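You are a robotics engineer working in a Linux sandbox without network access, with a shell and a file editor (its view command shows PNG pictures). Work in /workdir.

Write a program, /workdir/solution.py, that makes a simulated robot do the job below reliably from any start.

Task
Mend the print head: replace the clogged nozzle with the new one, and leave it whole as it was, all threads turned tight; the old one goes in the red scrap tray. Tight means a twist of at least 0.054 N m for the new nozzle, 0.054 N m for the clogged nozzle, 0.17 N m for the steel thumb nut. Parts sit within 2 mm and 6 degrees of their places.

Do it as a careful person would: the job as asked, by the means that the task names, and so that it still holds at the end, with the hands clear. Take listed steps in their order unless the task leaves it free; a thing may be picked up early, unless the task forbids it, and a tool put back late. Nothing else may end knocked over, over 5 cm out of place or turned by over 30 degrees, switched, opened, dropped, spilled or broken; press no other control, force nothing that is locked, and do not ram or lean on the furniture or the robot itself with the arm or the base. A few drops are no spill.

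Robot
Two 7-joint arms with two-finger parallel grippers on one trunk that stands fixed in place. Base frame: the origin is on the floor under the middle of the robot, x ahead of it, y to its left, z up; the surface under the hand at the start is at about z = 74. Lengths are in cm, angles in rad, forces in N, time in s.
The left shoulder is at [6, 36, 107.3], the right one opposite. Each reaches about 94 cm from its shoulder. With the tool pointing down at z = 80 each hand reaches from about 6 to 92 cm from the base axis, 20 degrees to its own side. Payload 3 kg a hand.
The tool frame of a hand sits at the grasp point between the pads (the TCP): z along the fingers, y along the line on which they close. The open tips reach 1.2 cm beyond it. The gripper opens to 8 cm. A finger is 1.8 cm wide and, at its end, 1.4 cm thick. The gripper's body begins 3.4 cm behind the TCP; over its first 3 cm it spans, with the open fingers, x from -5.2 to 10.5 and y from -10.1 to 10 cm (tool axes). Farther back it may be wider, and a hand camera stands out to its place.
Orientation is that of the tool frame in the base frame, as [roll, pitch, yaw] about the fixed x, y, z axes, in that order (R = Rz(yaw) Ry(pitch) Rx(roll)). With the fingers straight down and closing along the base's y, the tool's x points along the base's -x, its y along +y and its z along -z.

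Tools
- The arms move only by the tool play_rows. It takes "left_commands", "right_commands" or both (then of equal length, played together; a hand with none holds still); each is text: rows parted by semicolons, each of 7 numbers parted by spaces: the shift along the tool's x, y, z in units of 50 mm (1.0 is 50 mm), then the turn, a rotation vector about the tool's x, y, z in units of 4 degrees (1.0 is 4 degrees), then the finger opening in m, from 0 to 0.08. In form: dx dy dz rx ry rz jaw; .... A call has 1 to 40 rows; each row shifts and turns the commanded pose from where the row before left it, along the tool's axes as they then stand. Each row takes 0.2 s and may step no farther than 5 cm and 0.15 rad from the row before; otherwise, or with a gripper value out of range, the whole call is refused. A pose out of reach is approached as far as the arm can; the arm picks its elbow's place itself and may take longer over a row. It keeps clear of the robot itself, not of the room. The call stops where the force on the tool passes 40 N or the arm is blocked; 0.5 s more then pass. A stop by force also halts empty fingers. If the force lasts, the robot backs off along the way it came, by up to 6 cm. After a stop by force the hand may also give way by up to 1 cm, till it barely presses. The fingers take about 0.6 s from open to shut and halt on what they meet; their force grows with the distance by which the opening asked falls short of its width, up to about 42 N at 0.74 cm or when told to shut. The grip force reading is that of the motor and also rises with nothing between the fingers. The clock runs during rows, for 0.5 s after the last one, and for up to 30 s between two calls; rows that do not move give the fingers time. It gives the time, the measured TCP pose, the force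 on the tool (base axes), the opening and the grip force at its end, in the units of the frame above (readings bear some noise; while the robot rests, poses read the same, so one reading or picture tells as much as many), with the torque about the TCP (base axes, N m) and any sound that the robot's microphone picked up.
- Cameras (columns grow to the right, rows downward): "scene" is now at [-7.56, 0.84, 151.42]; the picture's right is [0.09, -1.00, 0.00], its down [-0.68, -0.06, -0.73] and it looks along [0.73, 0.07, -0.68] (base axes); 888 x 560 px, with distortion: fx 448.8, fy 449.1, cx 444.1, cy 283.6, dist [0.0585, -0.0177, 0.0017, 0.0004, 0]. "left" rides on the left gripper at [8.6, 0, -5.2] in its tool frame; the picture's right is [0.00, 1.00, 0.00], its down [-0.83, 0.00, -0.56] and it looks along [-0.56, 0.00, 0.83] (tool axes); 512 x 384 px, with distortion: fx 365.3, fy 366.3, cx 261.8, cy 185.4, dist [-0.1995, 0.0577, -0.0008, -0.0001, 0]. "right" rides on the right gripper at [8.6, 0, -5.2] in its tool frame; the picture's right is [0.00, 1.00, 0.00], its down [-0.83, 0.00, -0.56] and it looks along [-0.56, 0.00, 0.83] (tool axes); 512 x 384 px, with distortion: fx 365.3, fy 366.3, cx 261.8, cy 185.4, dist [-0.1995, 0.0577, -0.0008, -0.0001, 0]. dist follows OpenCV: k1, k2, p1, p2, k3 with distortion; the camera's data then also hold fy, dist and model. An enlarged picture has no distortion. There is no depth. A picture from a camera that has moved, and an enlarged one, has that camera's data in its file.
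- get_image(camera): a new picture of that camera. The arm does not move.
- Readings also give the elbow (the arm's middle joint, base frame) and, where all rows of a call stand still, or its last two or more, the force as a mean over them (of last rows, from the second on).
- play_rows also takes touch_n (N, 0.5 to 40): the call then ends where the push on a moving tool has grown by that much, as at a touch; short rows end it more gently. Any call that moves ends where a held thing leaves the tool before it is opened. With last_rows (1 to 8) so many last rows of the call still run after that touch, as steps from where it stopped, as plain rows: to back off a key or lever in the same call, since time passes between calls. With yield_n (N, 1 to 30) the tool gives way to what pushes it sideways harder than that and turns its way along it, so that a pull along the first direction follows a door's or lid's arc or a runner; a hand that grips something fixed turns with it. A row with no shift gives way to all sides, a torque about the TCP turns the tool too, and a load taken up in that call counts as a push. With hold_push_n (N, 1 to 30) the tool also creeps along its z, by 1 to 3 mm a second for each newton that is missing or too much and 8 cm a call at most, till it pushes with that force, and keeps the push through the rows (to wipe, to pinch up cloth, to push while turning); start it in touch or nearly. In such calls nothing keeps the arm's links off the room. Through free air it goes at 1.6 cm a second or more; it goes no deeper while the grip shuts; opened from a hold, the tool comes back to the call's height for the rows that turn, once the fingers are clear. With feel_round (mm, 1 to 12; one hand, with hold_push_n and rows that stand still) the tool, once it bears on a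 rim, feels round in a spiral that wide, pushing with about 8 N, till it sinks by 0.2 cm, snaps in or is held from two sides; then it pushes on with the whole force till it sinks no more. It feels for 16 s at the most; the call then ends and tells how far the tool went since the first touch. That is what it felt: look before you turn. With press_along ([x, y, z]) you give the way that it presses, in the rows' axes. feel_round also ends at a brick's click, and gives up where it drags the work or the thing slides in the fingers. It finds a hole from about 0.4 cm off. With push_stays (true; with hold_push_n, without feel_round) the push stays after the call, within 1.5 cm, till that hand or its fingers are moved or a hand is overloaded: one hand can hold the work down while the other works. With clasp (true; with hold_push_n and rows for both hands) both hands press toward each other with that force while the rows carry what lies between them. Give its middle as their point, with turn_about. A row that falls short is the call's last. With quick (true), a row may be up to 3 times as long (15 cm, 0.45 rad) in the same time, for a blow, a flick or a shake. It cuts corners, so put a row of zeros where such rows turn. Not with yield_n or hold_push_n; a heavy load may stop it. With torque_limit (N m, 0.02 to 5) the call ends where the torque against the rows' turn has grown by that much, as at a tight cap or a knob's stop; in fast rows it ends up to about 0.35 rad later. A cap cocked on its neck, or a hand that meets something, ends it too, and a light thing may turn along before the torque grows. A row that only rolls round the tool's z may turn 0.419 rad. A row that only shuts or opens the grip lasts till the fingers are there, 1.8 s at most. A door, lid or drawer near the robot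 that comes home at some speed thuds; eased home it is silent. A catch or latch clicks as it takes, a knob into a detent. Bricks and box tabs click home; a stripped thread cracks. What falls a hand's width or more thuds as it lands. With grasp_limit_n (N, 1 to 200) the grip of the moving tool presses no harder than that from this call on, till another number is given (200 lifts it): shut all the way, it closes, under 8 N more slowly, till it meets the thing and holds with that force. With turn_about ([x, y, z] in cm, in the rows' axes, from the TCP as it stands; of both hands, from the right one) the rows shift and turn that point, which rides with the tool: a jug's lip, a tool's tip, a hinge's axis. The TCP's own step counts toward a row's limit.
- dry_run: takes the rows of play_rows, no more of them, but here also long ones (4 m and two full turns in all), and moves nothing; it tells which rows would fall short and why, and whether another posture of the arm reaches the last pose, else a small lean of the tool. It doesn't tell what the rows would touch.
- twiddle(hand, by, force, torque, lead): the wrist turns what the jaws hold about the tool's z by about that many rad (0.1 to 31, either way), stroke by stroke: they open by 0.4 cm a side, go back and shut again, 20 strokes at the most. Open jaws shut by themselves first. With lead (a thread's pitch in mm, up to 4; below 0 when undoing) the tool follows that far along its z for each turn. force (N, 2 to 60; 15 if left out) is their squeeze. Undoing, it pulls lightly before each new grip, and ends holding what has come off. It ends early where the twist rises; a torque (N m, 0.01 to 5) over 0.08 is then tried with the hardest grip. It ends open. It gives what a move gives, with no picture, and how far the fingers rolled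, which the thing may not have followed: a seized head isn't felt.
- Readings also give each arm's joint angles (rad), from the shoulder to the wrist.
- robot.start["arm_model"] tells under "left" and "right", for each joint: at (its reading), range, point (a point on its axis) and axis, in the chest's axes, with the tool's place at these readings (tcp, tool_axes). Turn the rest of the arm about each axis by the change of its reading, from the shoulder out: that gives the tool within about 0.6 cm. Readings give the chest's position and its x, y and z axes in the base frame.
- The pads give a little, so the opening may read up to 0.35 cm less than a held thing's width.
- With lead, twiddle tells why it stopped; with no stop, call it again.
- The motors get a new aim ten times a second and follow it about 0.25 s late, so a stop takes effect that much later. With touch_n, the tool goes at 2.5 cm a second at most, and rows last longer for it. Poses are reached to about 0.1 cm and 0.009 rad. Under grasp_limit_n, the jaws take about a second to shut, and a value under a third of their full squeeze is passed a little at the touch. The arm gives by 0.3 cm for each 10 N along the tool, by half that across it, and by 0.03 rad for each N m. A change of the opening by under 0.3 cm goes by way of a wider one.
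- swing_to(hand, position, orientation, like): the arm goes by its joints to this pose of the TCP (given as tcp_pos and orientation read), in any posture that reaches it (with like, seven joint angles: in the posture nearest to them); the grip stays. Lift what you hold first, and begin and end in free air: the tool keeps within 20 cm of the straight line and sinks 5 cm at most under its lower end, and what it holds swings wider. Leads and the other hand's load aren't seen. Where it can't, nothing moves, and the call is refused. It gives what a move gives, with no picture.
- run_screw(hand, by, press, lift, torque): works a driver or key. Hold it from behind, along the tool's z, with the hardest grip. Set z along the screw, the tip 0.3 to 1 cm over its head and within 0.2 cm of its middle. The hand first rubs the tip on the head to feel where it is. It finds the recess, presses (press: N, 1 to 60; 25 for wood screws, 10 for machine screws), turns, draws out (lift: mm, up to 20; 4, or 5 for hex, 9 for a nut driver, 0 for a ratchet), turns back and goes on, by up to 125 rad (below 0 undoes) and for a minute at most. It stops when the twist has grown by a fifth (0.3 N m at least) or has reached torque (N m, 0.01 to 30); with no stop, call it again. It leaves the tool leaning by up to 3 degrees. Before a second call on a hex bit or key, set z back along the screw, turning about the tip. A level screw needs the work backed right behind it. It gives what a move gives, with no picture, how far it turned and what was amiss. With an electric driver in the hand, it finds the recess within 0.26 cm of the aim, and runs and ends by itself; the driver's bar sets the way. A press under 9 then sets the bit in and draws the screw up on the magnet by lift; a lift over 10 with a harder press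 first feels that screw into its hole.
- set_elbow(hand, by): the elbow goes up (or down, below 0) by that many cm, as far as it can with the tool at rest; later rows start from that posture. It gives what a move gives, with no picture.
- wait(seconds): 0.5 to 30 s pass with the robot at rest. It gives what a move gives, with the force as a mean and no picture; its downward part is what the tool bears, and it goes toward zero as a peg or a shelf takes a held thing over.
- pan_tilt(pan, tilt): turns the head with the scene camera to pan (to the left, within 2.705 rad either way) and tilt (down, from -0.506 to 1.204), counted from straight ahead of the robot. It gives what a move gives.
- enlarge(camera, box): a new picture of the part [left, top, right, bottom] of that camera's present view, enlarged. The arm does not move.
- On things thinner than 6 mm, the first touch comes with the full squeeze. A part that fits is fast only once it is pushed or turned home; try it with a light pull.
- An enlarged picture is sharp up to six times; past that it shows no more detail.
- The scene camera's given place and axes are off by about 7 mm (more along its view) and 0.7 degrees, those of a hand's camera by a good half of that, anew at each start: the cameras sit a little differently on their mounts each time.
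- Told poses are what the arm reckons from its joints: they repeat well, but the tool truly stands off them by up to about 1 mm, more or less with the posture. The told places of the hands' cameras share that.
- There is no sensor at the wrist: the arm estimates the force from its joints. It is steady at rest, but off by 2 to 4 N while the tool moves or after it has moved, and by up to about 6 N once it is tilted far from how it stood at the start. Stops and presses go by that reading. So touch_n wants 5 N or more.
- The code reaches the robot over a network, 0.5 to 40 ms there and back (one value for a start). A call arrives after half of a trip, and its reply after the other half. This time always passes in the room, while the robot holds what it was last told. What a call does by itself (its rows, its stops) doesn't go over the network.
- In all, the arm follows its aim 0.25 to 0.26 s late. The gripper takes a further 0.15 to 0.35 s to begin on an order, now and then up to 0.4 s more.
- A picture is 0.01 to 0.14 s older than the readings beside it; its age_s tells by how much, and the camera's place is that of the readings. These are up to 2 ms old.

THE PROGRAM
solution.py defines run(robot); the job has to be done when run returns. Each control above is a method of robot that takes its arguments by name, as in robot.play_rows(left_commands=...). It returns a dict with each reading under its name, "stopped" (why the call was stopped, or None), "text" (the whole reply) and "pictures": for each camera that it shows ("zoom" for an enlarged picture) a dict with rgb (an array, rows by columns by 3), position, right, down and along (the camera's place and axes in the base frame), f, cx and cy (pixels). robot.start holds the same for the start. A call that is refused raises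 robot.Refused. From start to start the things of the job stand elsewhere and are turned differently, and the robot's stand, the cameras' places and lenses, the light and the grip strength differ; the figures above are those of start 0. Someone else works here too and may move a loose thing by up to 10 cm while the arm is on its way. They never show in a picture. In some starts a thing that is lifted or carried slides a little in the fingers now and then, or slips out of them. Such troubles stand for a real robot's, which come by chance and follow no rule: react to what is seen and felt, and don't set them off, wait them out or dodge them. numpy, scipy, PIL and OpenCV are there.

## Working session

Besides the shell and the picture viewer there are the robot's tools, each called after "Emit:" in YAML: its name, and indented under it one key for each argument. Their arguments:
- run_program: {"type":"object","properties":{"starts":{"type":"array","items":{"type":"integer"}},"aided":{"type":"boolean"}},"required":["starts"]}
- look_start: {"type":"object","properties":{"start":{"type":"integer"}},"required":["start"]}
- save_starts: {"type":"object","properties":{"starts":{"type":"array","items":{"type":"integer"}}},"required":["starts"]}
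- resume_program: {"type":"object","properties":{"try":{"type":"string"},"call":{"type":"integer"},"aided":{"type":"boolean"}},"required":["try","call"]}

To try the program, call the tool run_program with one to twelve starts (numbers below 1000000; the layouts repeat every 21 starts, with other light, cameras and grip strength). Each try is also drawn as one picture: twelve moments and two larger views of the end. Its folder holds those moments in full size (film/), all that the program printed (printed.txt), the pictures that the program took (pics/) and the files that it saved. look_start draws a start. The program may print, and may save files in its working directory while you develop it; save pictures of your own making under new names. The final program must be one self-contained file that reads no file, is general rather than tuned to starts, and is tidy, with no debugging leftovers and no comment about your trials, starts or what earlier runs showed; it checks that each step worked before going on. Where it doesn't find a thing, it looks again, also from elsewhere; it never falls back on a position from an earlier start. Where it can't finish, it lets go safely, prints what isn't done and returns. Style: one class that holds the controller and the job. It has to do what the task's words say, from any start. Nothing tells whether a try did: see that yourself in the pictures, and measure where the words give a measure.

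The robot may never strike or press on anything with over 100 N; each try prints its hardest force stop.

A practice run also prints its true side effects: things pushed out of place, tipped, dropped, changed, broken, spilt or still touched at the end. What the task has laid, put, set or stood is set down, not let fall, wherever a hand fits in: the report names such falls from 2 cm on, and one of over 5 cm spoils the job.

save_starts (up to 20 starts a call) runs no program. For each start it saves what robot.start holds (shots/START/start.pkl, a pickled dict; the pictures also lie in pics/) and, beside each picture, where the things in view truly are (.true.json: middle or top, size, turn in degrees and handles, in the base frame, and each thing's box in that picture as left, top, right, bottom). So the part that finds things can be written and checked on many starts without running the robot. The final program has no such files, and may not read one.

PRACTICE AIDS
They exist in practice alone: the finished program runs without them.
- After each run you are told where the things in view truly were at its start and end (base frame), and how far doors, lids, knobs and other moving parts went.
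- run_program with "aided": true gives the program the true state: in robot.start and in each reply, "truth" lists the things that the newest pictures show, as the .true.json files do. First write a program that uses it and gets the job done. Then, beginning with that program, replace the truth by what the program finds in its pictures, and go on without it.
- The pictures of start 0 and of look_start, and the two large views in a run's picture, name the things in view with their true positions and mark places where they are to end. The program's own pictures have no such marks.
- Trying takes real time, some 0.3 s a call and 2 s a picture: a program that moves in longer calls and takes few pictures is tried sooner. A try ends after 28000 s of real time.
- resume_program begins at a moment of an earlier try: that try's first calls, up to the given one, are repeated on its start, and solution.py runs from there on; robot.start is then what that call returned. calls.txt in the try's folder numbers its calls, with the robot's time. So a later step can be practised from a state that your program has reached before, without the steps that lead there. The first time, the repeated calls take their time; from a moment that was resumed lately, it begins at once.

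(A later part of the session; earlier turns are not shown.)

```bash
cd /workdir && cat src/1_motion.py
```

```text
class Repair:
    """The controller of both arms, what it knows of the bench, and the job."""

    def __init__(self, robot):
        self.robot, self.now = robot, robot.start
        self.lenses = {name: make_view(picture) for name, picture in robot.start['pictures'].items()}
        self.mounts = {hand: relative(self.tool(hand), self.lenses[hand].pose) for hand in SIDE}
        self.fixes = {name: np.zeros(6) for name in self.lenses}
        self.aim = {hand: self.tool(hand) for hand in SIDE}
        self.jaw = {hand: min(self.width(hand), 8.0) for hand in SIDE}
        self.hand = None                        # the hand that is at work
        self.main = None                        # the hand that turns the threads
        self.calibrated = set()
        self.head = vec(0, 0, BENCH), np.eye(3)
        self.mounted = [OLD, COVER, DUCT, NUT]
        self.lies = {}                          # name: pose of each loose thing
        self.held = None                        # the part in the hand and its pose in the tool frame
        self.felt = np.zeros(3)                 # how far a thread's axis is felt to be from where it was seen
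        self.chart = None                       # free bench and heights of unknown things

    # ------------------------------------------------------------ moving

    def tool(self, hand=None):
        hand = hand or self.hand
        return (vec(*self.now[hand + '_tcp_pos']),
                Rotation.from_euler('xyz', self.now[hand + '_orientation']).as_matrix())

    def width(self, hand=None):
        return self.now[(hand or self.hand) + '_gripper_width']

    def shoulder(self, hand):
        return vec(*self.now['chest position']) + vec(6, -36 * SIDE[hand], 0)

    def unwound(self, hand, position, yaw):
        """The yaw within half a turn of the middle of the wrist's range, and how far from it."""
        middle = heading(position - self.shoulder(hand)) + 50 * DEG * SIDE[hand]
        return middle + wrap(yaw - middle), abs(wrap(yaw - middle))

    def station(self):
        position, axes = self.aim[self.hand]
        yaw = self.unwound(self.hand, position, heading(axes[:, 1]) - np.pi / 2)[0]
        return np.r_[position, yaw, np.arctan2(axes[2, 0], -axes[2, 2])]

    def spare_reach(self, hand, station):
        position, axes = pose_of(station)
        arm = (position - 20.7 * axes[:, 2] - self.shoulder(hand)) @ axes
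        return 71.9 - np.hypot(arm[2], np.hypot(*arm[:2]) - 8.8)

    def play(self, stations, jaws=None, **options):
        """One row for each station; tells whether all were played."""
        rows = []
        for station, jaw in zip(stations, np.broadcast_to(self.jaw[self.hand] if jaws is None else jaws, len(stations))):
            shift, spin = relative(self.aim[self.hand], pose_of(station))
            numbers = np.r_[shift / 5, Rotation.from_matrix(spin).as_rotvec() / (4 * DEG), jaw / 100]
            rows.append(' '.join('%.5f' % number for number in numbers.round(5) + 0.0))
            self.aim[self.hand], self.jaw[self.hand] = pose_of(station), jaw
        for first in range(0, len(rows), 40):
            self.now = self.robot.play_rows(**{self.hand + '_commands': ';'.join(rows[first:first + 40])}, **options)
            if self.now['stopped']:
                self.aim[self.hand] = self.tool()
                return False
        return True

    def glide(self, goal, step=3.0, **options):
        return self.play(between(self.station(), goal, step), **options)

    def believe_reading(self, gain=0.8):
        """Moves the aim toward the reading, so that the next row makes up for the arm's lag."""
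        aim, (position, axes) = self.aim[self.hand], self.tool()
        spin = Rotation.from_matrix(aim[1].T @ axes).as_rotvec()
        self.aim[self.hand] = aim[0] + gain * (position - aim[0]), aim[1] @ turn(gain * spin)

    def settle(self, goal, within=0.06):
        for _ in range(2):
            position, axes = self.tool()
            if np.linalg.norm(position - goal[:3]) < within and angle_between(axes, attitude(*goal[3:])) < within / 6:
                break
            self.believe_reading()
            self.glide(goal)

    def lower(self, goal, touch, beyond=0.0):
        """Goes down to the goal and a little beyond, or till a touch; gives the height above the goal."""
        for _ in range(3):
            before = self.tool()[0][2]
            arrived = self.glide(raised(goal, -beyond), 0.25 if beyond else 0.5, touch_n=touch)
            left = self.tool()[0][2] - goal[2]
            if arrived or left < 0.15 or before - self.tool()[0][2] < 0.1:
                break
        return left

    def set_jaw(self, opening, force=None):
        self.play([self.station()], opening, **({'grasp_limit_n': force} if force else {}))

    def take_over(self, hand):
        """Puts this hand to work, after the other has gone out of the way."""
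        if self.hand not in (None, hand):
            self.rest()
        self.hand = hand

    def rest(self):
        self.travel(np.r_[self.shoulder(self.hand) + vec(32, -4 * SIDE[self.hand], 3), 0, 0])

    # ------------------------------------------------------------ keeping clear

    def bodies(self, without=None):
        head = [(assembly([part for part in self.mounted if part is not without]), self.head)] if self.chart else []
        return head + [(THINGS[name], pose) for name, pose in self.lies.items() if THINGS[name] is not without]

    def obstacles(self, opening, without=None, load=False):
        hand, bodies = gripper(round(opening, 1)), self.bodies(without)
        points = wire(hand, 0.5)
        if load and self.held:
            points = np.vstack([points, to_world(self.held.pose, wire(self.held.part, 0.5))])
        cloud = np.vstack([to_world(pose, wire(thing, 0.3)) for thing, pose in bodies] or [0 * UP])
        return Record(hand=hand, points=points, bodies=bodies, cloud=cloud)

    def room(self, station, obstacles):
        """The gaps from the hand to the known things, to the bench, and to what the chart holds."""
        pose = pose_of(station)
        points = to_world(pose, obstacles.points)
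        low = points[points[:, 2] < self.head[0][2] + 11]
        gaps = [3.0]
        if len(low):
            near = obstacles.cloud[np.linalg.norm(obstacles.cloud - pose[0], axis=1) < 14]
            gaps += [distance(obstacles.hand.solids, to_local(pose, near)).min(initial=3)]
            gaps += [distance(thing.solids, to_local(place, low)).min() for thing, place in obstacles.bodies]
        above = points[:, 2] - self.head[0][2]
        heights = self.heights(points)
        return min(gaps), above.min(), ((above - heights) / 2)[heights > 0].min(initial=3)

    def choose(self, options, obstacles):
        """The best of (cost, hand, station, extra) once the want of room and reach is added to the cost."""
        best, least = None, np.inf
        for cost, hand, station, extra in sorted(options, key=lambda option: option[0]):
            if cost >= least:
                break
            station[3], twist = self.unwound(hand, station[:3], station[3])
            spare = self.spare_reach(hand, station)
            cost += 0.3 * max(0, 1.5 - spare) + 3 * max(0, twist - 2.3)
            if spare < -0.3 or twist > 155 * DEG or cost >= least:
                continue
            known, bench, charted = self.room(station, obstacles)
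            cost += 5 * max(0, 0.9 - known) ** 2 + 0.7 * max(0, 1.5 - charted)
            if known > 0.08 and bench > 0.08 and cost < least:
                best, least = Record(hand=hand, station=station, extra=extra, cost=cost), cost
        return best

    def travel(self, goal):
        """Goes to a station by the lowest way that is clear, turning the hand where there is room for it."""
        start, obstacles = self.station(), self.obstacles(self.width(), load=True)

        def gap(station):
            known, bench, charted = self.room(station, obstacles)
            return min(known, bench + 0.5, charted + 0.5, self.spare_reach(self.hand, station) + 1.5, 1.5)

        routes = [[goal]]
        for back in (0, 6, 14):
            for height in (0, 3, 7, 13):
                level = max(start[2], goal[2], min(max(start[2], goal[2]), self.head[0][2] + 16) + height)
                ends = [np.r_[end[:2], level, end[3:]] for end in (start, goal)]
                hub = min(ends, key=lambda end: np.linalg.norm(end[:2] - self.shoulder(self.hand)[:2]))[:3]
                hub = hub + back * turn(heading(self.shoulder(self.hand) - hub) * UP)[:, 0]
                routes.append([ends[0], np.r_[hub, start[3:]], np.r_[hub, goal[3:]], ends[1], goal])
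        wanted, best = min(gap(start), gap(goal)) - 0.1, (-np.inf, None)
        for route in routes:
            legs = [(a, b) for a, b in zip([start] + route, route) if np.abs(a - b).max() > 1e-6]
            worst = min((gap(station) for leg in legs for station in between(*leg, 1.5, 0.15)), default=np.inf)
            if worst > best[0] + 0.05:
                best = worst, legs
            if worst >= wanted:
                break
        way = [station for leg in best[1] for station in between(*leg, 2.0 if self.held else 4.0)]
        if way and not self.play(way):
            return False
        self.settle(goal, 0.15)
        return True

    def heights(self, points):
        """How high unknown things may stand above the bench at these places."""
        if self.chart is None:
            return np.zeros(len(points))
        offset = points - self.chart.view.pose[0]
        rows = np.interp(heading(offset.T), self.chart.bearings, np.arange(len(self.chart.bearings)))
        columns = np.interp(np.hypot(*offset.T[:2]), self.chart.ranges, np.arange(len(self.chart.ranges)))
        return self.chart.heights[rows.round().astype(int), columns.round().astype(int)]

    def draw_chart(self, view):
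        """Marks the free bench; what else the head camera sees is given the greatest height its outline allows."""
        eye, z = view.pose[0], self.head[0][2]
        known = [(assembly(self.mounted), self.head)] + [(THINGS[name], pose) for name, pose in self.lies.items()]
        flat = cv2.dilate(np.uint8(palette(view)[BRASS]), np.ones((9, 9)))
        plain = plain_bench(view)
        _, labels, stats, _ = cv2.connectedComponentsWithStats(plain | flat | silhouettes(view, known, 0.9), None, 4)
        large = stats[:, 4] > 150 * pixels_per_cm(view, self.head[0]) ** 2
        clear = np.uint8(large[labels] & (labels > 0))
        clear = cv2.morphologyEx(cv2.dilate(clear, np.ones((5, 5))), cv2.MORPH_CLOSE, np.ones((7, 7)))
        bearings, ranges = np.arange(-70, 70, 0.25) * DEG, np.arange(35, 140, 0.4)
        ground = eye * [1, 1, 0] + z * UP + np.stack([np.outer(np.cos(bearings), ranges), np.outer(np.sin(bearings), ranges),
                                                      np.zeros((len(bearings), len(ranges)))], -1)
        free = sample(view, clear, ground, 1)
        front = np.maximum.accumulate(np.where(free & sample(view, clear, ground, 0), ranges, 0), 1)
        back = np.minimum.accumulate(np.where(sample(view, clear, ground, 0), ranges, 1e4)[:, ::-1], 1)[:, ::-1]
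        heights = np.minimum(2.2 * (ranges - front), (eye[2] - z) * (1 - ranges / back)) * (front > 0) * ~free
        self.chart = Record(view=view, bare=plain & clear, bearings=bearings, ranges=ranges,
                            heights=np.minimum(heights, 30))

    def floor(self, point):
        """The height above the bench of what would bear a thing at this place."""
        level = 0.0
        supports = [(FRAME.solids[:3], self.head)] + [(TRAY.solids[:1], pose) for name, pose in self.lies.items()
                                                      if name == TRAY.name]
        for solids, pose in supports:
            for solid in solids:
                if distance(solid[None], np.r_[to_local(pose, point)[:2], solid[7]]) <= 0.01:
                    level = max(level, solid[7])
        return level
```

```bash
cd /workdir && cat src/2_see.py
```

```text
    # ------------------------------------------------------------ seeing

    def look(self, camera, point=None, half=0.0):
        """An enlarged picture that reaches half cm to each side of the point; without a point, the whole view."""
        lens = self.lenses[camera]
        size = vec(*lens.rgb.shape[1::-1])
        centre, extent = size / 2, size / 2
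        if point is not None:
            if camera in SIDE:
                lens.tool, lens.told = self.tool(camera)[1], compose(self.tool(camera), self.mounts[camera])
            corrected(lens, self.fixes[camera])
            extent = size / 2 * np.clip(half * pixels_per_cm(lens, point) / (size[0] / 2), 1 / 6, 1)
            centre = np.clip(project(lens, point), extent, size - extent)
        box = np.r_[np.maximum(centre - extent, 0), np.minimum(centre + extent, size)]
        picture = list(self.robot.enlarge(camera=camera, box=box.round(1).tolist())['pictures'].values())[0]
        view = make_view(picture, self.tool(camera)[1] if camera in SIDE else np.eye(3), self.fixes[camera])
        if camera in SIDE:
            view.blockers = [(gripper(round(self.width(camera), 1)), self.tool(camera))]
        return view

    def behind(self, view, bodies):
        """The same view, with these bodies also in the way."""
        return Record(**dict(vars(view), blockers=view.blockers + bodies))

    def scan(self, view, thing, upright_only=False):
        """Where the thing may be in this view: (score, pose), the best first."""
        view, bench = self.behind(view, self.bodies(thing)), self.head[0][2]
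        ways, found = stances(thing, upright_only), []
        for pixel in seeds(view, thing, bench + thing.grip[2]):
            for level in (0, 0.4, 0.6, 2.8, 4) if self.chart and thing.size < 5 else (0,):
                poses = [(on_plane(view, pixel, bench + level + height) - spin @ thing.grip, spin)
                         for height, spin in ways]
                spots = np.array([to_world(pose, thing.grip) for pose in poses])
                if min(np.linalg.norm((spots[0] - self.shoulder(hand))[:2]) for hand in SIDE) > 98:
                    break
                poses = [pose for pose, spot in zip(poses, spots) if thing.size > 5 or not self.chart
                         or abs(self.floor(spot) - level) < 0.1]
                if poses and self.heights(spots[:1])[0] < 12:
                    found.append(search(view, thing, poses, 0.35 * thing.size))
        return sorted(found, key=lambda item: -item[0])

    def spot(self, camera, view, thing, upright_only=False):
        """Takes a closer picture of each likely place in the view, and gives the pose of the thing or None."""
        tried, best = [], (LIKELY, None)
        for score, pose in self.scan(view, thing, upright_only):
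            centre = to_world(pose, thing.grip)
            if score < LIKELY / 3 or len(tried) == 5 or best[0] > SURE:
                break
            if all(np.linalg.norm(centre - other) > thing.size / 2 for other in tried):
                tried.append(centre)
                close = self.scan(self.look(camera, centre, 2 + 1.3 * thing.size), thing, upright_only)
                best = max([best] + close[:1], key=lambda item: item[0])
        return best[1]

    def overview(self):
        """The whole work place from the head camera, with the arms out of the way."""
        if self.hand:
            self.rest()
        return self.look('scene', self.head[0], 48)

    def find_head(self):
        for hand in SIDE:
            self.hand = hand
            self.rest()
        self.hand = None
        head, (pan, tilt) = assembly(self.mounted), self.now['head pan, tilt']
        for swing in (0, 0.5, -0.5):
            if swing:
                self.now = self.robot.pan_tilt(pan=pan + swing, tilt=tilt)
                self.lenses['scene'] = make_view(self.robot.get_image(camera='scene')['pictures']['scene'])
            lens = self.lenses['scene']
            found = [pose for score, pose in self.scan(self.look('scene', on_plane(lens, lens.centre, BENCH), 70), head)
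                     if score > 0.15]
            for pose in sorted(found, key=lambda pose: np.linalg.norm(pose[0][:2])):
                view = self.look('scene', pose[0], 48)
                score, pose = search(view, head, [(pose[0], turn(a * DEG * UP) @ pose[1]) for a in range(-15, 16, 5)], 2)
                if score > 0.22:
                    self.head = fit([view], head, pose, (1, 1, 0, 0, 0, 0.2), reaches=(0.6, 0.3, 0.15))[1]
                    return view
        raise RuntimeError('the print head was not found')

    def survey(self):
        """Finds the head and the loose things, chooses the main hand and calibrates it."""
        view = self.find_head()
        self.draw_chart(view)
        for thing in (TRAY, NEW):
            pose = self.spot('scene', view, thing, upright_only=True)
            if pose:
                self.lies[thing.name] = pose
        self.draw_chart(view)
        self.main = max(SIDE, key=lambda hand: min(self.spare_reach(hand, np.r_[to_world(self.head, seat + 3 * UP), 0, 0])
                                                   for seat in (NEW.seat, NUT.seat)))
        rough = self.head[0]
        self.calibrate(self.main)
        self.touch_head()
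        shift = self.head[0] - rough
        self.fixes['scene'][:3] = shift
        self.lies = {name: (position + shift, axes) for name, (position, axes) in self.lies.items()}
        self.draw_chart(corrected(view, self.fixes['scene']))

    def calibrate(self, hand):
        """Sees the head from four sides, and finds both its pose and the hand camera's error from that."""
        self.take_over(hand)
        self.set_jaw(4.0)
        head, views, poses = assembly(self.mounted), [], []
        for bearing in (0, -70, 90, 175):
            middle = to_world(self.head, vec(0, -2, 13.5 if views else 17))
            outward = turn(heading(middle - self.shoulder(hand)) * UP)[:, 0]
            station = np.r_[middle, heading(outward) + bearing * DEG * SIDE[hand], 0]
            station[:3] -= outward * max(0 if views else 3, 1 - self.spare_reach(hand, station))
            self.travel(station)
            view = self.look(hand, to_world(self.head, vec(0, -1, 6)), 8.5 if views else 14)
            score, pose = search(view, head, [(self.head[0], turn(a * DEG * UP) @ self.head[1]) for a in (0, -6, 6)],
                                 2.5 if views else 6)
            share, pose = fit([view], head, pose, (1, 1, 1, 0.02, 0.02, 0.1), reaches=(0.6, 0.4, 0.2, 0.1))
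            if score > 0.15 and share > 0.3:
                if not views and not self.calibrated:
                    self.head = pose[0] * [1, 1, 0] + self.head[0][2] * UP, turn(heading(pose[1][:, 0]) * UP)
                views.append(view)
                poses.append(pose)
        if len(views) < 3:
            raise RuntimeError('the print head could not be measured')

        def place(values):
            return np.r_[values[6:8], self.head[0][2]], turn(values[8] * UP)

        values = np.r_[np.zeros(6), self.head[0][:2], heading(self.head[1][:, 0])]
        for reach in (0.1, 0.12, 0.06, 0.06):
            found = [match_edges(view, head, pose, reach) for view, pose in zip(views, poses)]

            def errors(trial):
                for view in views:
                    corrected(view, trial[:6])
                gaps = [pairs.weight * misfit(pairs, place(trial)) / 0.02 for pairs in found]
                return np.concatenate(gaps + [trial[:3] / 0.5, trial[3:6] / 0.005])
            values = least_squares(errors, values, x_scale='jac').x
            values = least_squares(errors, values, x_scale='jac', loss='cauchy').x
            errors(values)
            poses = [place(values)] * len(views)
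        self.fixes[hand], self.head = values[:6], place(values)
        self.calibrated.add(hand)

    def touch_head(self):
        """Touches the top of the nut to learn the height of the head, which pictures alone leave open."""
        top = to_world(self.head, NUT.seat + NUT.solids[:, 7].max() * UP)
        station = np.r_[top + 1.2 * UP, self.stroke_middle(NUT), 0]
        station[:3] -= turn(heading(top - self.shoulder(self.hand)) * UP)[:, 0] * 0.4
        self.set_jaw(0.3)
        self.travel(raised(station, 2))
        rise = self.lower(station, 5, 1.5)
        self.glide(raised(station, rise + 2))
        if rise < -1.3:
            raise RuntimeError('the thumb nut was not where it was seen')
        self.head = self.head[0] + rise * UP, self.head[1]
        self.fixes[self.hand][2] -= rise

    def check_head(self, view):
        """Corrects the head's place for the arm's present posture; tells whether it was seen."""
        if self.held:
            view = self.behind(view, [(self.held.part, compose(self.tool(), self.held.pose))])
        share, pose = fit([view], assembly(self.mounted), self.head, (0.05, 0.05, 0, 0, 0, 0.002), reaches=(0.2, 0.1, 0.06))
        if share > 0.25:
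            self.head = pose
        return share > 0.25

    def check_load(self, view):
        """Measures how the part sits between the fingers; tells whether it is still there."""
        part, tool = self.held.part, self.tool()
        if abs(self.width() - part.width) < 0.4:
            share, pose = fit([view], part, compose(tool, self.held.pose), (0.1, 0.05, 0.1, 0.01, 0.04, 0.02 * (part is DUCT)),
                              tool[1], (0.15, 0.1, 0.06))
            self.held.pose = relative(tool, pose)
            return True
        return False

    def close_look(self, part, pose, radius, earlier=()):
        """Looks at a loose thing where it is thought to be; gives its pose or None, and the view."""
        view = self.behind(self.look(self.hand, to_world(pose, part.grip), radius + 1.5 + 0.6 * part.size), self.bodies(part))
        pivot = to_world(pose, part.grip)
        level = part.size < 5 and abs(pose[1][2, 2]) > 0.95
        spins = [turn(a * DEG * UP) for a in ((0,) if level else (0, -7, 7, -14, 14))]
        score, pose = search(view, part, [(pivot + spin @ (pose[0] - pivot), spin @ pose[1]) for spin in spins], radius)
        share, pose = fit([view], part, pose, (0.3, 0.3, 0, 0, 0, 0 if level else 0.1))
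        return (pose if score > LIKELY and share > 0.3 else None), view

    def find(self, thing):
        """Looks for a thing that is not where it was: from where the hand is, from the head, then from all over."""
        last = self.lies.pop(thing.name, None)
        pose = self.spot(self.hand, self.look(self.hand), thing) if last else None
        if pose is None:
            pose = self.spot('scene', self.overview(), thing)
        if pose is None:
            raise RuntimeError('the %s was not found' % thing.name)
        self.lies[thing.name] = pose
```

```bash
cd /workdir && cat src/3_job.py; cat dev/hook.py dev/build.py dev/lg.sh dev/ed.py
```

```text
    # ------------------------------------------------------------ handling

    def seat(self, part, rise=0.0):
        return to_world(self.head, part.seat + rise * UP), self.head[1]

    def grasps(self, part, pose, hands, plain=False):
        """The ways to take a part, as options for choose; their extra is the pitch at which it would stand upright."""
        axis, centre = pose[1][:, 2], to_world(pose, part.grip)
        if part is DUCT:
            yaws = heading(pose[1][:, 0]) + vec(90, -90) * DEG
        elif abs(axis[2]) > 0.98:
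            yaws = np.arange(0, 360, 5) * DEG
        else:
            yaws = heading(axis) + vec(0, 180) * DEG
        holds = [(0, 0)] if plain else [(0, 0), (0, 0.3), (0.45, 0), (-0.45, 0), (0.45, 0.3), (-0.45, 0.3)]
        options = []
        for yaw in yaws:
            for pitch in (0,) if plain else np.arange(-40, 50, 5) * DEG:
                axes = attitude(yaw, pitch)
                upright = np.arctan2(axis @ axes[:, 0], -axis @ axes[:, 2])
                cost = (0.8 * (abs(upright) > 0.05) + abs(upright) + 0.2 * abs(pitch)
                        + 8 * max(0, abs(upright) - 50 * DEG))
                for hand in hands:
                    twist = self.unwound(hand, centre, yaw)[1]
                    for aside, out in holds:
                        station = np.r_[centre - axes @ vec(aside, 0, part.depth + out), yaw, pitch]
                        options.append((cost + 0.1 * twist + abs(aside) + 2 * out + 2.5 * (hand != self.main),
                                        hand, station, upright))
        return options

    def placings(self, position, lean=0.0, bearing=None):
        """The ways to hold the part in the hand upright at a position, as options for choose."""
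        offset, axes = self.held.pose
        pitch = np.arctan2(axes[0, 2], -axes[2, 2]) + lean
        yaws = np.arange(0, 360, 10) * DEG
        if bearing is not None:
            yaws = [bearing - heading(attitude(0, pitch) @ axes[:, 0])]
        now = self.station()[3]
        return [(0.1 * abs(self.unwound(self.hand, position, yaw)[0] - now), self.hand,
                 np.r_[position - attitude(yaw, pitch) @ offset, yaw, pitch], lean) for yaw in yaws]

    def close_on(self, part, pose):
        """Shuts the fingers on a part that rests in this pose; tells whether they hold it."""
        self.set_jaw(0.0, part.squeeze)
        if abs(self.width() - part.width) > 0.25:
            return False
        self.note_load(part, pose)
        return True

    def note_load(self, part, pose):
        tool = self.tool()
        centred = pose[0] - tool[1][:, 1] * to_local(tool, to_world(pose, part.grip))[1], pose[1]
        view = self.look(self.hand, to_world(pose, part.grip), 2.5 + 0.4 * part.size)
        pose = fit([view], part, centred, (0.15, 0.15, 0, 0.01, 0.01, 0.05 * (part is DUCT)))[1]
        self.held = Record(part=part, pose=relative(tool, pose))
        self.lies.pop(part.name, None)

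    def let_go(self, opening=None):
        """Opens the fingers and leaves upward; notes where the part is."""
        part, pose = self.held.part, compose(self.tool(), self.held.pose)
        self.set_jaw(opening or part.opening)
        self.held = None
        self.glide(raised(self.station(), 3), 0.75)
        return pose

    def lost(self):
        """Notes that the part has left the fingers."""
        self.lies[self.held.part.name] = compose(self.tool(), self.held.pose)
        self.held = None

    def pick_up(self, part):
        """Takes a loose part from wherever it is; tells whether the hand holds it."""
        if part.name not in self.lies:
            self.find(part)
        plan = None
        for height, radius in ((8, 2.5), (3.5, 0.8)):
            options = self.grasps(part, self.lies[part.name], SIDE)
            if plan:
                options = [(cost + 0.5 * np.abs(wrap(station[3:] - plan.station[3:])).sum(), hand, station, extra)
                           for cost, hand, station, extra in options if hand == plan.hand]
            plan = self.choose(options, self.obstacles(part.opening, part))
            if plan is None:
                raise RuntimeError('there is no room to take the %s' % part.name)
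            if plan.hand not in self.calibrated:
                self.calibrate(plan.hand)
            self.take_over(plan.hand)
            self.set_jaw(part.opening)
            self.travel(raised(plan.station, height))
            before = self.lies[part.name]
            pose = self.close_look(part, before, radius)[0]
            if pose is None:
                self.find(part)
                return False
            self.lies[part.name] = pose
        station = plan.station + np.r_[to_world(pose, part.grip) - to_world(before, part.grip),
                                       wrap(heading(pose[1][:, 0] + pose[1][:, 2]) - heading(before[1][:, 0] + before[1][:, 2])), 0]
        self.settle(raised(station, 3.5), 0.05)
        if self.lower(station, 7) < 0.15:
            self.settle(station)
            if self.close_on(part, pose):
                self.glide(raised(station, 3), 0.75)
                return True
        self.set_jaw(part.opening)
        self.glide(raised(station, 4), 1.0)
        return False

    def lower_load(self, station):
        """Carries the part over a station and lowers it till it touches; tells whether it did so about there."""
        if not self.travel(raised(station, 1.5)) or abs(self.width() - self.held.part.width) > 0.4:
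            return False
        return abs(self.lower(station, 5, 0.7)) < 0.6

    def park(self):
        """Stands the part in the hand on a free piece of the bench."""
        part, options = self.held.part, []
        spots = to_world(self.head, np.moveaxis(np.mgrid[-32:32:0.5, -32:32:0.5, 0:1][..., 0], 0, -1))
        bare = np.pad(sample(self.chart.view, self.chart.bare, spots, 0), 1)
        margins = 0.5 * cv2.distanceTransform(np.uint8(bare), cv2.DIST_L2, 5)[1:-1, 1:-1] - part.size / 2
        bodies = self.bodies()
        for spot, margin in zip(spots[::4, ::4].reshape(-1, 3), margins[::4, ::4].ravel()):
            if margin > 0.5:
                gap = min(distance(thing.solids, to_local(pose, spot)) for thing, pose in bodies) - part.size / 2
                cost = (0.12 * np.linalg.norm(spot - self.head[0]) + 0.03 * np.linalg.norm(spot)
                        + 0.4 * max(0, 5 - margin) + 0.6 * max(0, 6 - gap))
                if gap > 2:
                    options += [(cost + more, *rest) for more, *rest in self.placings(spot)]
        plan = self.choose(options, self.obstacles(part.opening))
        if plan is None:
            raise RuntimeError('there is no room to put the %s down' % part.name)
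        if self.lower_load(plan.station):
            self.lies[part.name] = self.let_go()
        else:
            self.lost()

    def approach_seat(self, part, station):
        """Brings the open fingers round a mounted part, by way of a look at the head."""
        self.take_over(self.main)
        self.set_jaw(part.opening)
        self.travel(raised(station, 3.5))
        before = self.head[0]
        self.check_head(self.look(self.hand, self.seat(part)[0], 6))
        station = station + np.r_[self.head[0] - before, 0, 0]
        self.settle(raised(station, 3.5), 0.06)
        if self.lower(station, 7) > 0.15:
            raise RuntimeError('the fingers do not get round the %s' % part.name)
        self.settle(station)
        return station

    def pull_off(self, part):
        plan = self.choose(self.grasps(part, self.seat(part), [self.main], plain=True), self.obstacles(part.opening, part))
        station = self.approach_seat(part, plan.station)
        if not self.close_on(part, self.seat(part)):
            raise RuntimeError('the %s could not be gripped' % part.name)
        self.mounted.remove(part)
        self.glide(raised(station, part.entry + 1.5), 0.3)

    # ------------------------------------------------------------ threads

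    def stroke_middle(self, part):
        """The yaw halfway through a stroke: the fingers pass the duct's ring, and the wrist stays in its range."""
        centre = self.seat(part)[0]
        across = [self.unwound(self.main, centre, heading(self.head[1][:, 0]) + a * DEG) for a in (90, -90)]
        return min(across, key=lambda item: item[1])[0]

    def stroke_start(self, part, sense, rise):
        centre = to_world(self.seat(part, rise), part.grip) + self.felt
        return np.r_[centre + part.depth * UP, self.stroke_middle(part) - sense * part.stroke / 2, 0]

    def stroke(self, part, sense, rise, press=0.0):
        """Grips the part and turns it one stroke; sense 1 undoes. How it drags the hand tells where its axis is."""
        start = self.stroke_start(part, sense, rise)
        self.believe_reading()
        pressed = [raised(start, -press)] if press else []
        end = raised(start, -press) + vec(0, 0, 0, sense * part.stroke, 0)
        way = [start, start] + pressed + between(raised(start, -press), end, 1, 0.41)
        self.play(way, [part.opening] + [0.0] * (len(way) - 1), grasp_limit_n=part.wrench)
        if abs(self.width() - part.width) > 0.25:
            raise RuntimeError('the fingers lost the %s' % part.name)
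        drag = np.eye(3) - np.outer(attitude(end[3])[:, 0], attitude(start[3])[:, 0])
        self.felt += 0.4 * np.clip(np.linalg.solve(drag, self.tool()[0] - end[:3]), -0.1, 0.1) * [1, 1, 0]

    def wind_back(self, part, sense):
        here = self.station()
        self.play([here] + between(here, here - vec(0, 0, 0, sense * part.stroke, 0), 1, 0.41), part.opening)

    def follows(self):
        """Pulls lightly, and tells whether the part in the fingers comes along."""
        here, low = self.station(), self.tool()[0][2]
        for pull in (0.2, 0.45):
            self.glide(raised(here, pull), 0.1)
            if self.tool()[0][2] - low < pull - 0.13:
                self.glide(here, 0.15)
                return False
        return True

    def unscrew(self, part):
        thread, step = part.turns * part.lead, part.lead * part.stroke / (2 * np.pi)
        self.approach_seat(part, self.stroke_start(part, 1, 0))
        for count in range(int(2 * thread / step)):
            self.stroke(part, 1, min(count * step, thread))
            if (count + 1.5) * step > thread:
                pose = self.seat(part, thread)
                carried = relative(self.tool(), pose)
                if self.follows():
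                    self.mounted.remove(part)
                    self.held = Record(part=part, pose=carried)
                    self.glide(raised(self.station(), part.entry + 1), 0.3)
                    return
            self.wind_back(part, 1)
        raise RuntimeError('the %s does not come off' % part.name)

    def tighten(self, part):
        thread, step = part.turns * part.lead, part.lead * part.stroke / (2 * np.pi)
        self.approach_seat(part, self.stroke_start(part, -1, thread))
        before, still = None, 0
        for count in range(int(2 * thread / step)):
            self.stroke(part, -1, max(thread - count * step, 0), 0.06 if count < 4 else 0)
            self.wind_back(part, -1)
            if (count + 1) * step >= thread:
                view = self.look(self.hand, to_world(self.seat(part), part.grip), 2.5)
                pose = fit([view], part, self.seat(part), (0.1, 0.1, 0, 0, 0, 0))[1]
                teeth = knurl(view, part, pose)
                still = still + 1 if before is not None and abs(np.angle(teeth / before)) < 1 else 0
                before = teeth
                if still == 2:
                    self.glide(raised(self.station(), 4), 1.0)
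                    return
        raise RuntimeError('the %s does not come tight' % part.name)

    # ------------------------------------------------------------ the job

    def set_in(self):
        """Lowers the part in the hand into its seat and lets it go; tells whether it went in."""
        part = self.held.part
        thread = part.turns * part.lead
        bearing = heading(self.head[1][:, 0]) if part is DUCT else None
        plan = self.choose(self.placings(self.seat(part, thread + 0.5)[0], bearing=bearing), self.obstacles(part.opening))
        if plan is None:
            self.park()
            return False
        over = part.entry + 0.5
        self.travel(raised(plan.station, over - thread))
        for attempt in range(3):
            view = self.look(self.hand, self.seat(part, over)[0], 3.5 + 0.4 * part.size)
            if not self.check_load(view):
                self.lost()
                return False
            self.check_head(view)
            station = min((option[2] for option in self.placings(self.seat(part, thread)[0], bearing=bearing)),
                          key=lambda station: abs(wrap(station[3] - plan.station[3])))
            station[3] = self.unwound(self.hand, station[:3], station[3])[0]
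            self.glide(raised(station, over - thread - 0.2), 1.0)
            self.settle(raised(station, over - thread - 0.2), 0.04)
            left = self.lower(station, 7 if part is COVER else 5, 0.4)
            if left < (0.9 if part is NEW else 0.15):
                self.let_go()
                self.mounted.append(part)
                return True
            self.glide(raised(station, over - thread + 0.3), 0.5)
        self.park()
        return False

    def scrap(self):
        """Lays the part in the hand in the tray."""
        for attempt in range(4):
            if TRAY.name not in self.lies:
                self.find(TRAY)
            spot = to_world(self.lies[TRAY.name], 0.45 * UP)
            plan = self.choose([option for lean in (25, -25, 35, -35)
                                for option in self.placings(spot, lean * DEG)], self.obstacles(self.held.part.opening))
            self.travel(raised(plan.station, 7))
            pose = self.close_look(TRAY, self.lies[TRAY.name], 3)[0]
            if pose is None:
                self.find(TRAY)
                continue
            shift, self.lies[TRAY.name] = pose[0] - self.lies[TRAY.name][0], pose
            if self.lower_load(plan.station + np.r_[shift, 0, 0]):
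                self.let_go()
                return
        raise RuntimeError('the clogged nozzle is not in the tray')

    def take_off(self, part):
        if part.lead:
            self.unscrew(part)
        else:
            self.pull_off(part)
        if part is OLD:
            self.scrap()
        else:
            self.park()

    def put_on(self, part):
        for attempt in range(8):
            if self.pick_up(part) and self.set_in():
                if part.lead:
                    self.tighten(part)
                return
        raise RuntimeError('the %s does not go into its seat' % part.name)

    def steps(self):
        return ([('survey the bench', self.survey)]
                + [('take off the ' + part.name, partial(self.take_off, part)) for part in (NUT, DUCT, COVER, OLD)]
                + [('put on the ' + part.name, partial(self.put_on, part)) for part in (NEW, COVER, DUCT, NUT)]
                + [('clear the hands', self.rest)])


def run(robot):
    job = Repair(robot)
    for name, step in job.steps():
        step()


# ================= dev harness =================
import pickle as _pk, time as _t, traceback as _tb, base64 as _b64, zlib as _z, sys as _sys
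np.set_printoptions(precision=2, suppress=True, linewidth=200)
_log = open('log.txt', 'w')
def L(*a):
    print(*a, file=_log); _log.flush()
class Proxy:
    def __init__(s, robot, n0=0):
        s.__dict__.update(r=robot, n=n0, truth={}, t=0, job=None)
    def __getattr__(s, name):
        f = getattr(s.r, name)
        if name in ('start', 'Refused'): return f
        def g(**kw):
            o = f(**kw); s.n += 1; s.t = o.get('time', s.t)
            if 'truth' in o and o.get('pictures'):
                s.truth = {}
                for t in o['truth']:
                    if 'centre' in t or 'top' in t: s.truth[t['name']] = t
            if name == 'play_rows':
                h = 'left' if 'left_commands' in kw else 'right'
                odd = {k: v for k, v in o.items() if k in ('heard',) or 'reach' in k}
                if o['stopped'] or odd or VERBOSE:
                    L('   #%d t%.0f' % (s.n, s.t), _sys._getframe(2).f_code.co_name, _sys._getframe(3).f_code.co_name, o[h+'_tcp_pos'], 'F', o[h+'_wrist_force'], 'w', o[h+'_gripper_width'], (o['stopped'] or '')[:80], str(odd)[:160] if odd else '')
            return o
        return g
_TN = {'thumb nut': 'steel thumb nut', 'heater cover': 'silicone heater cover', 'scrap tray': 'red scrap tray'}
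def _tru(job, thing):
    t = job.robot.truth.get(_TN.get(thing.name, thing.name))
    return t and (t.get('centre', t.get('top')), t.get('yaw'), t.get('tilt'))
def _est(thing, pose):
    c = to_world(pose, vec(0.45, -0.8, 1) if thing is DUCT else thing.solids[:, 7].max() / 2 * UP)
    return '%s yaw %.0f tilt %.1f' % (c, heading(pose[1][:, 0]) / DEG - 90, np.arccos(np.clip(pose[1][2, 2], -1, 1)) / DEG)
_search, _fit, _knurl = search, fit, knurl
_J = []
def search(view, thing, poses, radius):
    r = _search(view, thing, poses, radius); who = _sys._getframe(1).f_code.co_name
    if who != 'scan': L('      search', who, thing.name, '%.2f' % r[0])
    return r
def fit(views, thing, pose, *a, **k):
    r = _fit(views, thing, pose, *a, **k); job = _J[0]; who = _sys._getframe(1).f_code.co_name
    L('      fit', who, thing.name, 'v%s' % getattr(views[-1], 'id', '?'), '%.2f' % r[0], 'moved', to_world(r[1], thing.grip) - to_world(pose, thing.grip),
      _est(thing, r[1]), 'TRUE', _tru(job, thing))
    _pk.dump((thing, pose, r[1], a, k, views[-1].pose, views[-1].blockers), open('fit_%s_%s.pkl' % (getattr(views[-1], 'id', 'x'), thing.name.split()[0]), 'wb'))
    return r
def knurl(view, part, pose):
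    r = _knurl(view, part, pose); L('      knurl %.3f %.0f' % (abs(r), np.angle(r) / DEG)); return r
class Dev(Repair):
    def look(s, camera, point=None, half=0.0):
        v = Repair.look(s, camera, point, half); v.id = s.robot.n
        _pk.dump(dict(jpg=cv2.imencode('.png', v.rgb[..., ::-1])[1], told=v.told, tool=v.tool, f=v.f, centre=v.centre, fix=s.fixes[camera].copy(), camera=camera,
                      blockers=v.blockers, truth=s.robot.truth, head=s.head, mounted=[p.name for p in s.mounted], lies=dict(s.lies), held=s.held,
                      who=_sys._getframe(1).f_code.co_name, now={k: x for k, x in s.now.items() if k not in ('pictures', 'truth', 'text')}), open('view_%d.pkl' % v.id, 'wb'))
        return v
    def scan(s, view, thing, *a, **k):
        r = Repair.scan(s, view, thing, *a, **k)
        L('      scan', thing.name, 'v%s' % view.id, len(r), ['%.2f %s' % (sc, _est(thing, p)) for sc, p in r[:3]], 'TRUE', _tru(s, thing)); return r
    def choose(s, options, obstacles):
        t = _t.time(); r = Repair.choose(s, options, obstacles)
        L('    choose', _sys._getframe(1).f_code.co_name, len(options), r and '%s %s yaw %.0f pitch %.0f cost %.2f room %s spare %.1f' % (r.hand, r.station[:3], r.station[3] / DEG, r.station[4] / DEG, r.cost, np.array(s.room(r.station, obstacles)), s.spare_reach(r.hand, r.station)), '%.1fs' % (_t.time() - t)); return r
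def _trace(name):
    def f(s, *a, **k):
        L('  >', name, '#%d t%.0f' % (s.robot.n, s.robot.t), *[x.name for x in a if hasattr(x, 'name')])
        r = getattr(Repair, name)(s, *a, **k)
        if name == 'calibrate' or name == 'touch_head': L('    fix', s.fixes[s.hand][:3], s.fixes[s.hand][3:] / DEG, 'head', s.head[0], '%.2f' % (heading(s.head[1][:, 0]) / DEG))
        if isinstance(r, (bool, np.bool_, float)): L('  <', name, r)
        return r
    setattr(Dev, name, f)
for _n in 'calibrate touch_head find pick_up park set_in scrap unscrew tighten pull_off lost follows lower let_go close_on'.split():
    if hasattr(Repair, _n): _trace(_n)
def _state(job):
    d = {k: v for k, v in vars(job).items() if k != 'robot'}
    d['mounted'] = [p.name for p in job.mounted]; d['now'] = None
    return d
def run(robot):
    px = Proxy(robot, RESUME[2] if RESUME else 0); t0 = _t.time()
    if RESUME:
        job = Dev.__new__(Dev); vars(job).update(_pk.loads(_z.decompress(_b64.b64decode(RESUME[0])))); job.robot = px; job.now = robot.start
        job.mounted = [THINGS[n] for n in job.mounted]
    else: job = Dev(px)
    _J[:] = [job]
    for i, (name, step) in enumerate(job.steps()):
        if RESUME and i < RESUME[1]: continue
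        if i >= UNTIL: break
        L('==', i, name, '#%d t%.0f real %.0f' % (px.n, px.t, _t.time() - t0))
        _pk.dump((px.n, _state(job)), open('state_%d.pkl' % i, 'wb'))
        try: step()
        except Exception as e:
            L(_tb.format_exc()); print('FAILED', name, '#%d' % px.n, repr(e)[:150]); return
    if EXTRA: EXTRA(job)
    print('done #%d t%.0f real %.0f' % (px.n, px.t, _t.time() - t0))
"""build.py [final] | [until=N] [verbose] [resume=runs/xxx:step] [extra=file]"""
import sys,glob,pickle,zlib,base64
a=dict(x.split('=') if '=' in x else (x,1) for x in sys.argv[1:])
src=''.join(open(f).read() for f in sorted(glob.glob('/workdir/src/[0-9]_*.py')))
if 'final' not in a:
    res=None
    if 'resume' in a:
        d,i=a['resume'].split(':'); n,st=pickle.load(open(f'/workdir/{d}/state_{i}.pkl','rb'))
        for v in list(st['lenses'].values())+([st['chart'].view] if st['chart'] else []):
            for k in('masks','hsv','tone'): vars(v).pop(k,None)
            v.rgb=v.rgb*0
        res=(base64.b64encode(zlib.compress(pickle.dumps(st))).decode(),int(i),n); print('resume at call',n)
    src+=f"\nRESUME={res!r}\nUNTIL={a.get('until',99)}\nVERBOSE={'verbose' in a}\nEXTRA=None\n"+open('/workdir/dev/hook.py').read()
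    if 'extra' in a: src+=open(a['extra']).read()
open('/workdir/solution.py','w').write(src); compile(src,'s','exec')
#!/bin/bash
# lg.sh dir [from-step-regex]
grep -v "glide settle\|set_jaw\|wind_back\|> lower\|> let_go\|> close_on\|glide let_go" /workdir/runs/$1/log.txt | sed -n "/^== ${2:-}/,\$p" | sed 's/stopped in row [0-9]* ([a-z]* hand): the force on the tool changed.*a /TOUCH /; s/  */ /g; s/print head/head/; s/TRUE None//' | cut -c1-${3:-190}
import re
class F:
    def __init__(s,n): s.n='/workdir/src/'+n; s.t=open(s.n).read()
    def rep(s,a,b,count=1):
        assert a in s.t,('missing',a[:70]); assert count!=1 or s.t.count(a)==1,('many',a[:70]); s.t=s.t.replace(a,b); return s
    def fn(s,name,new):
        """replace a whole def"""
        m=re.search(r'^( *)def %s\('%name,s.t,re.M); assert m,name
        ind=m.group(1); e=re.search(r'\n\n+(?= {0,%d}\S)'%len(ind),s.t[m.end():])
        end=m.end()+e.start() if e else len(s.t.rstrip('\n'))
        s.t=s.t[:m.start()]+new.strip('\n')+s.t[end:]; return s
    def save(s): open(s.n,'w').write(s.t)
```

```bash
cd /workdir && python3 dev/build.py verbose && ls runs | tail -5 && df -h /workdir | tail -1 && du -sh runs
```

```text
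018_start20
018_start5
018_start7
019_start0
020_start0
/dev/vda        252G  2.1G   80G   3% /
618M	runs
```

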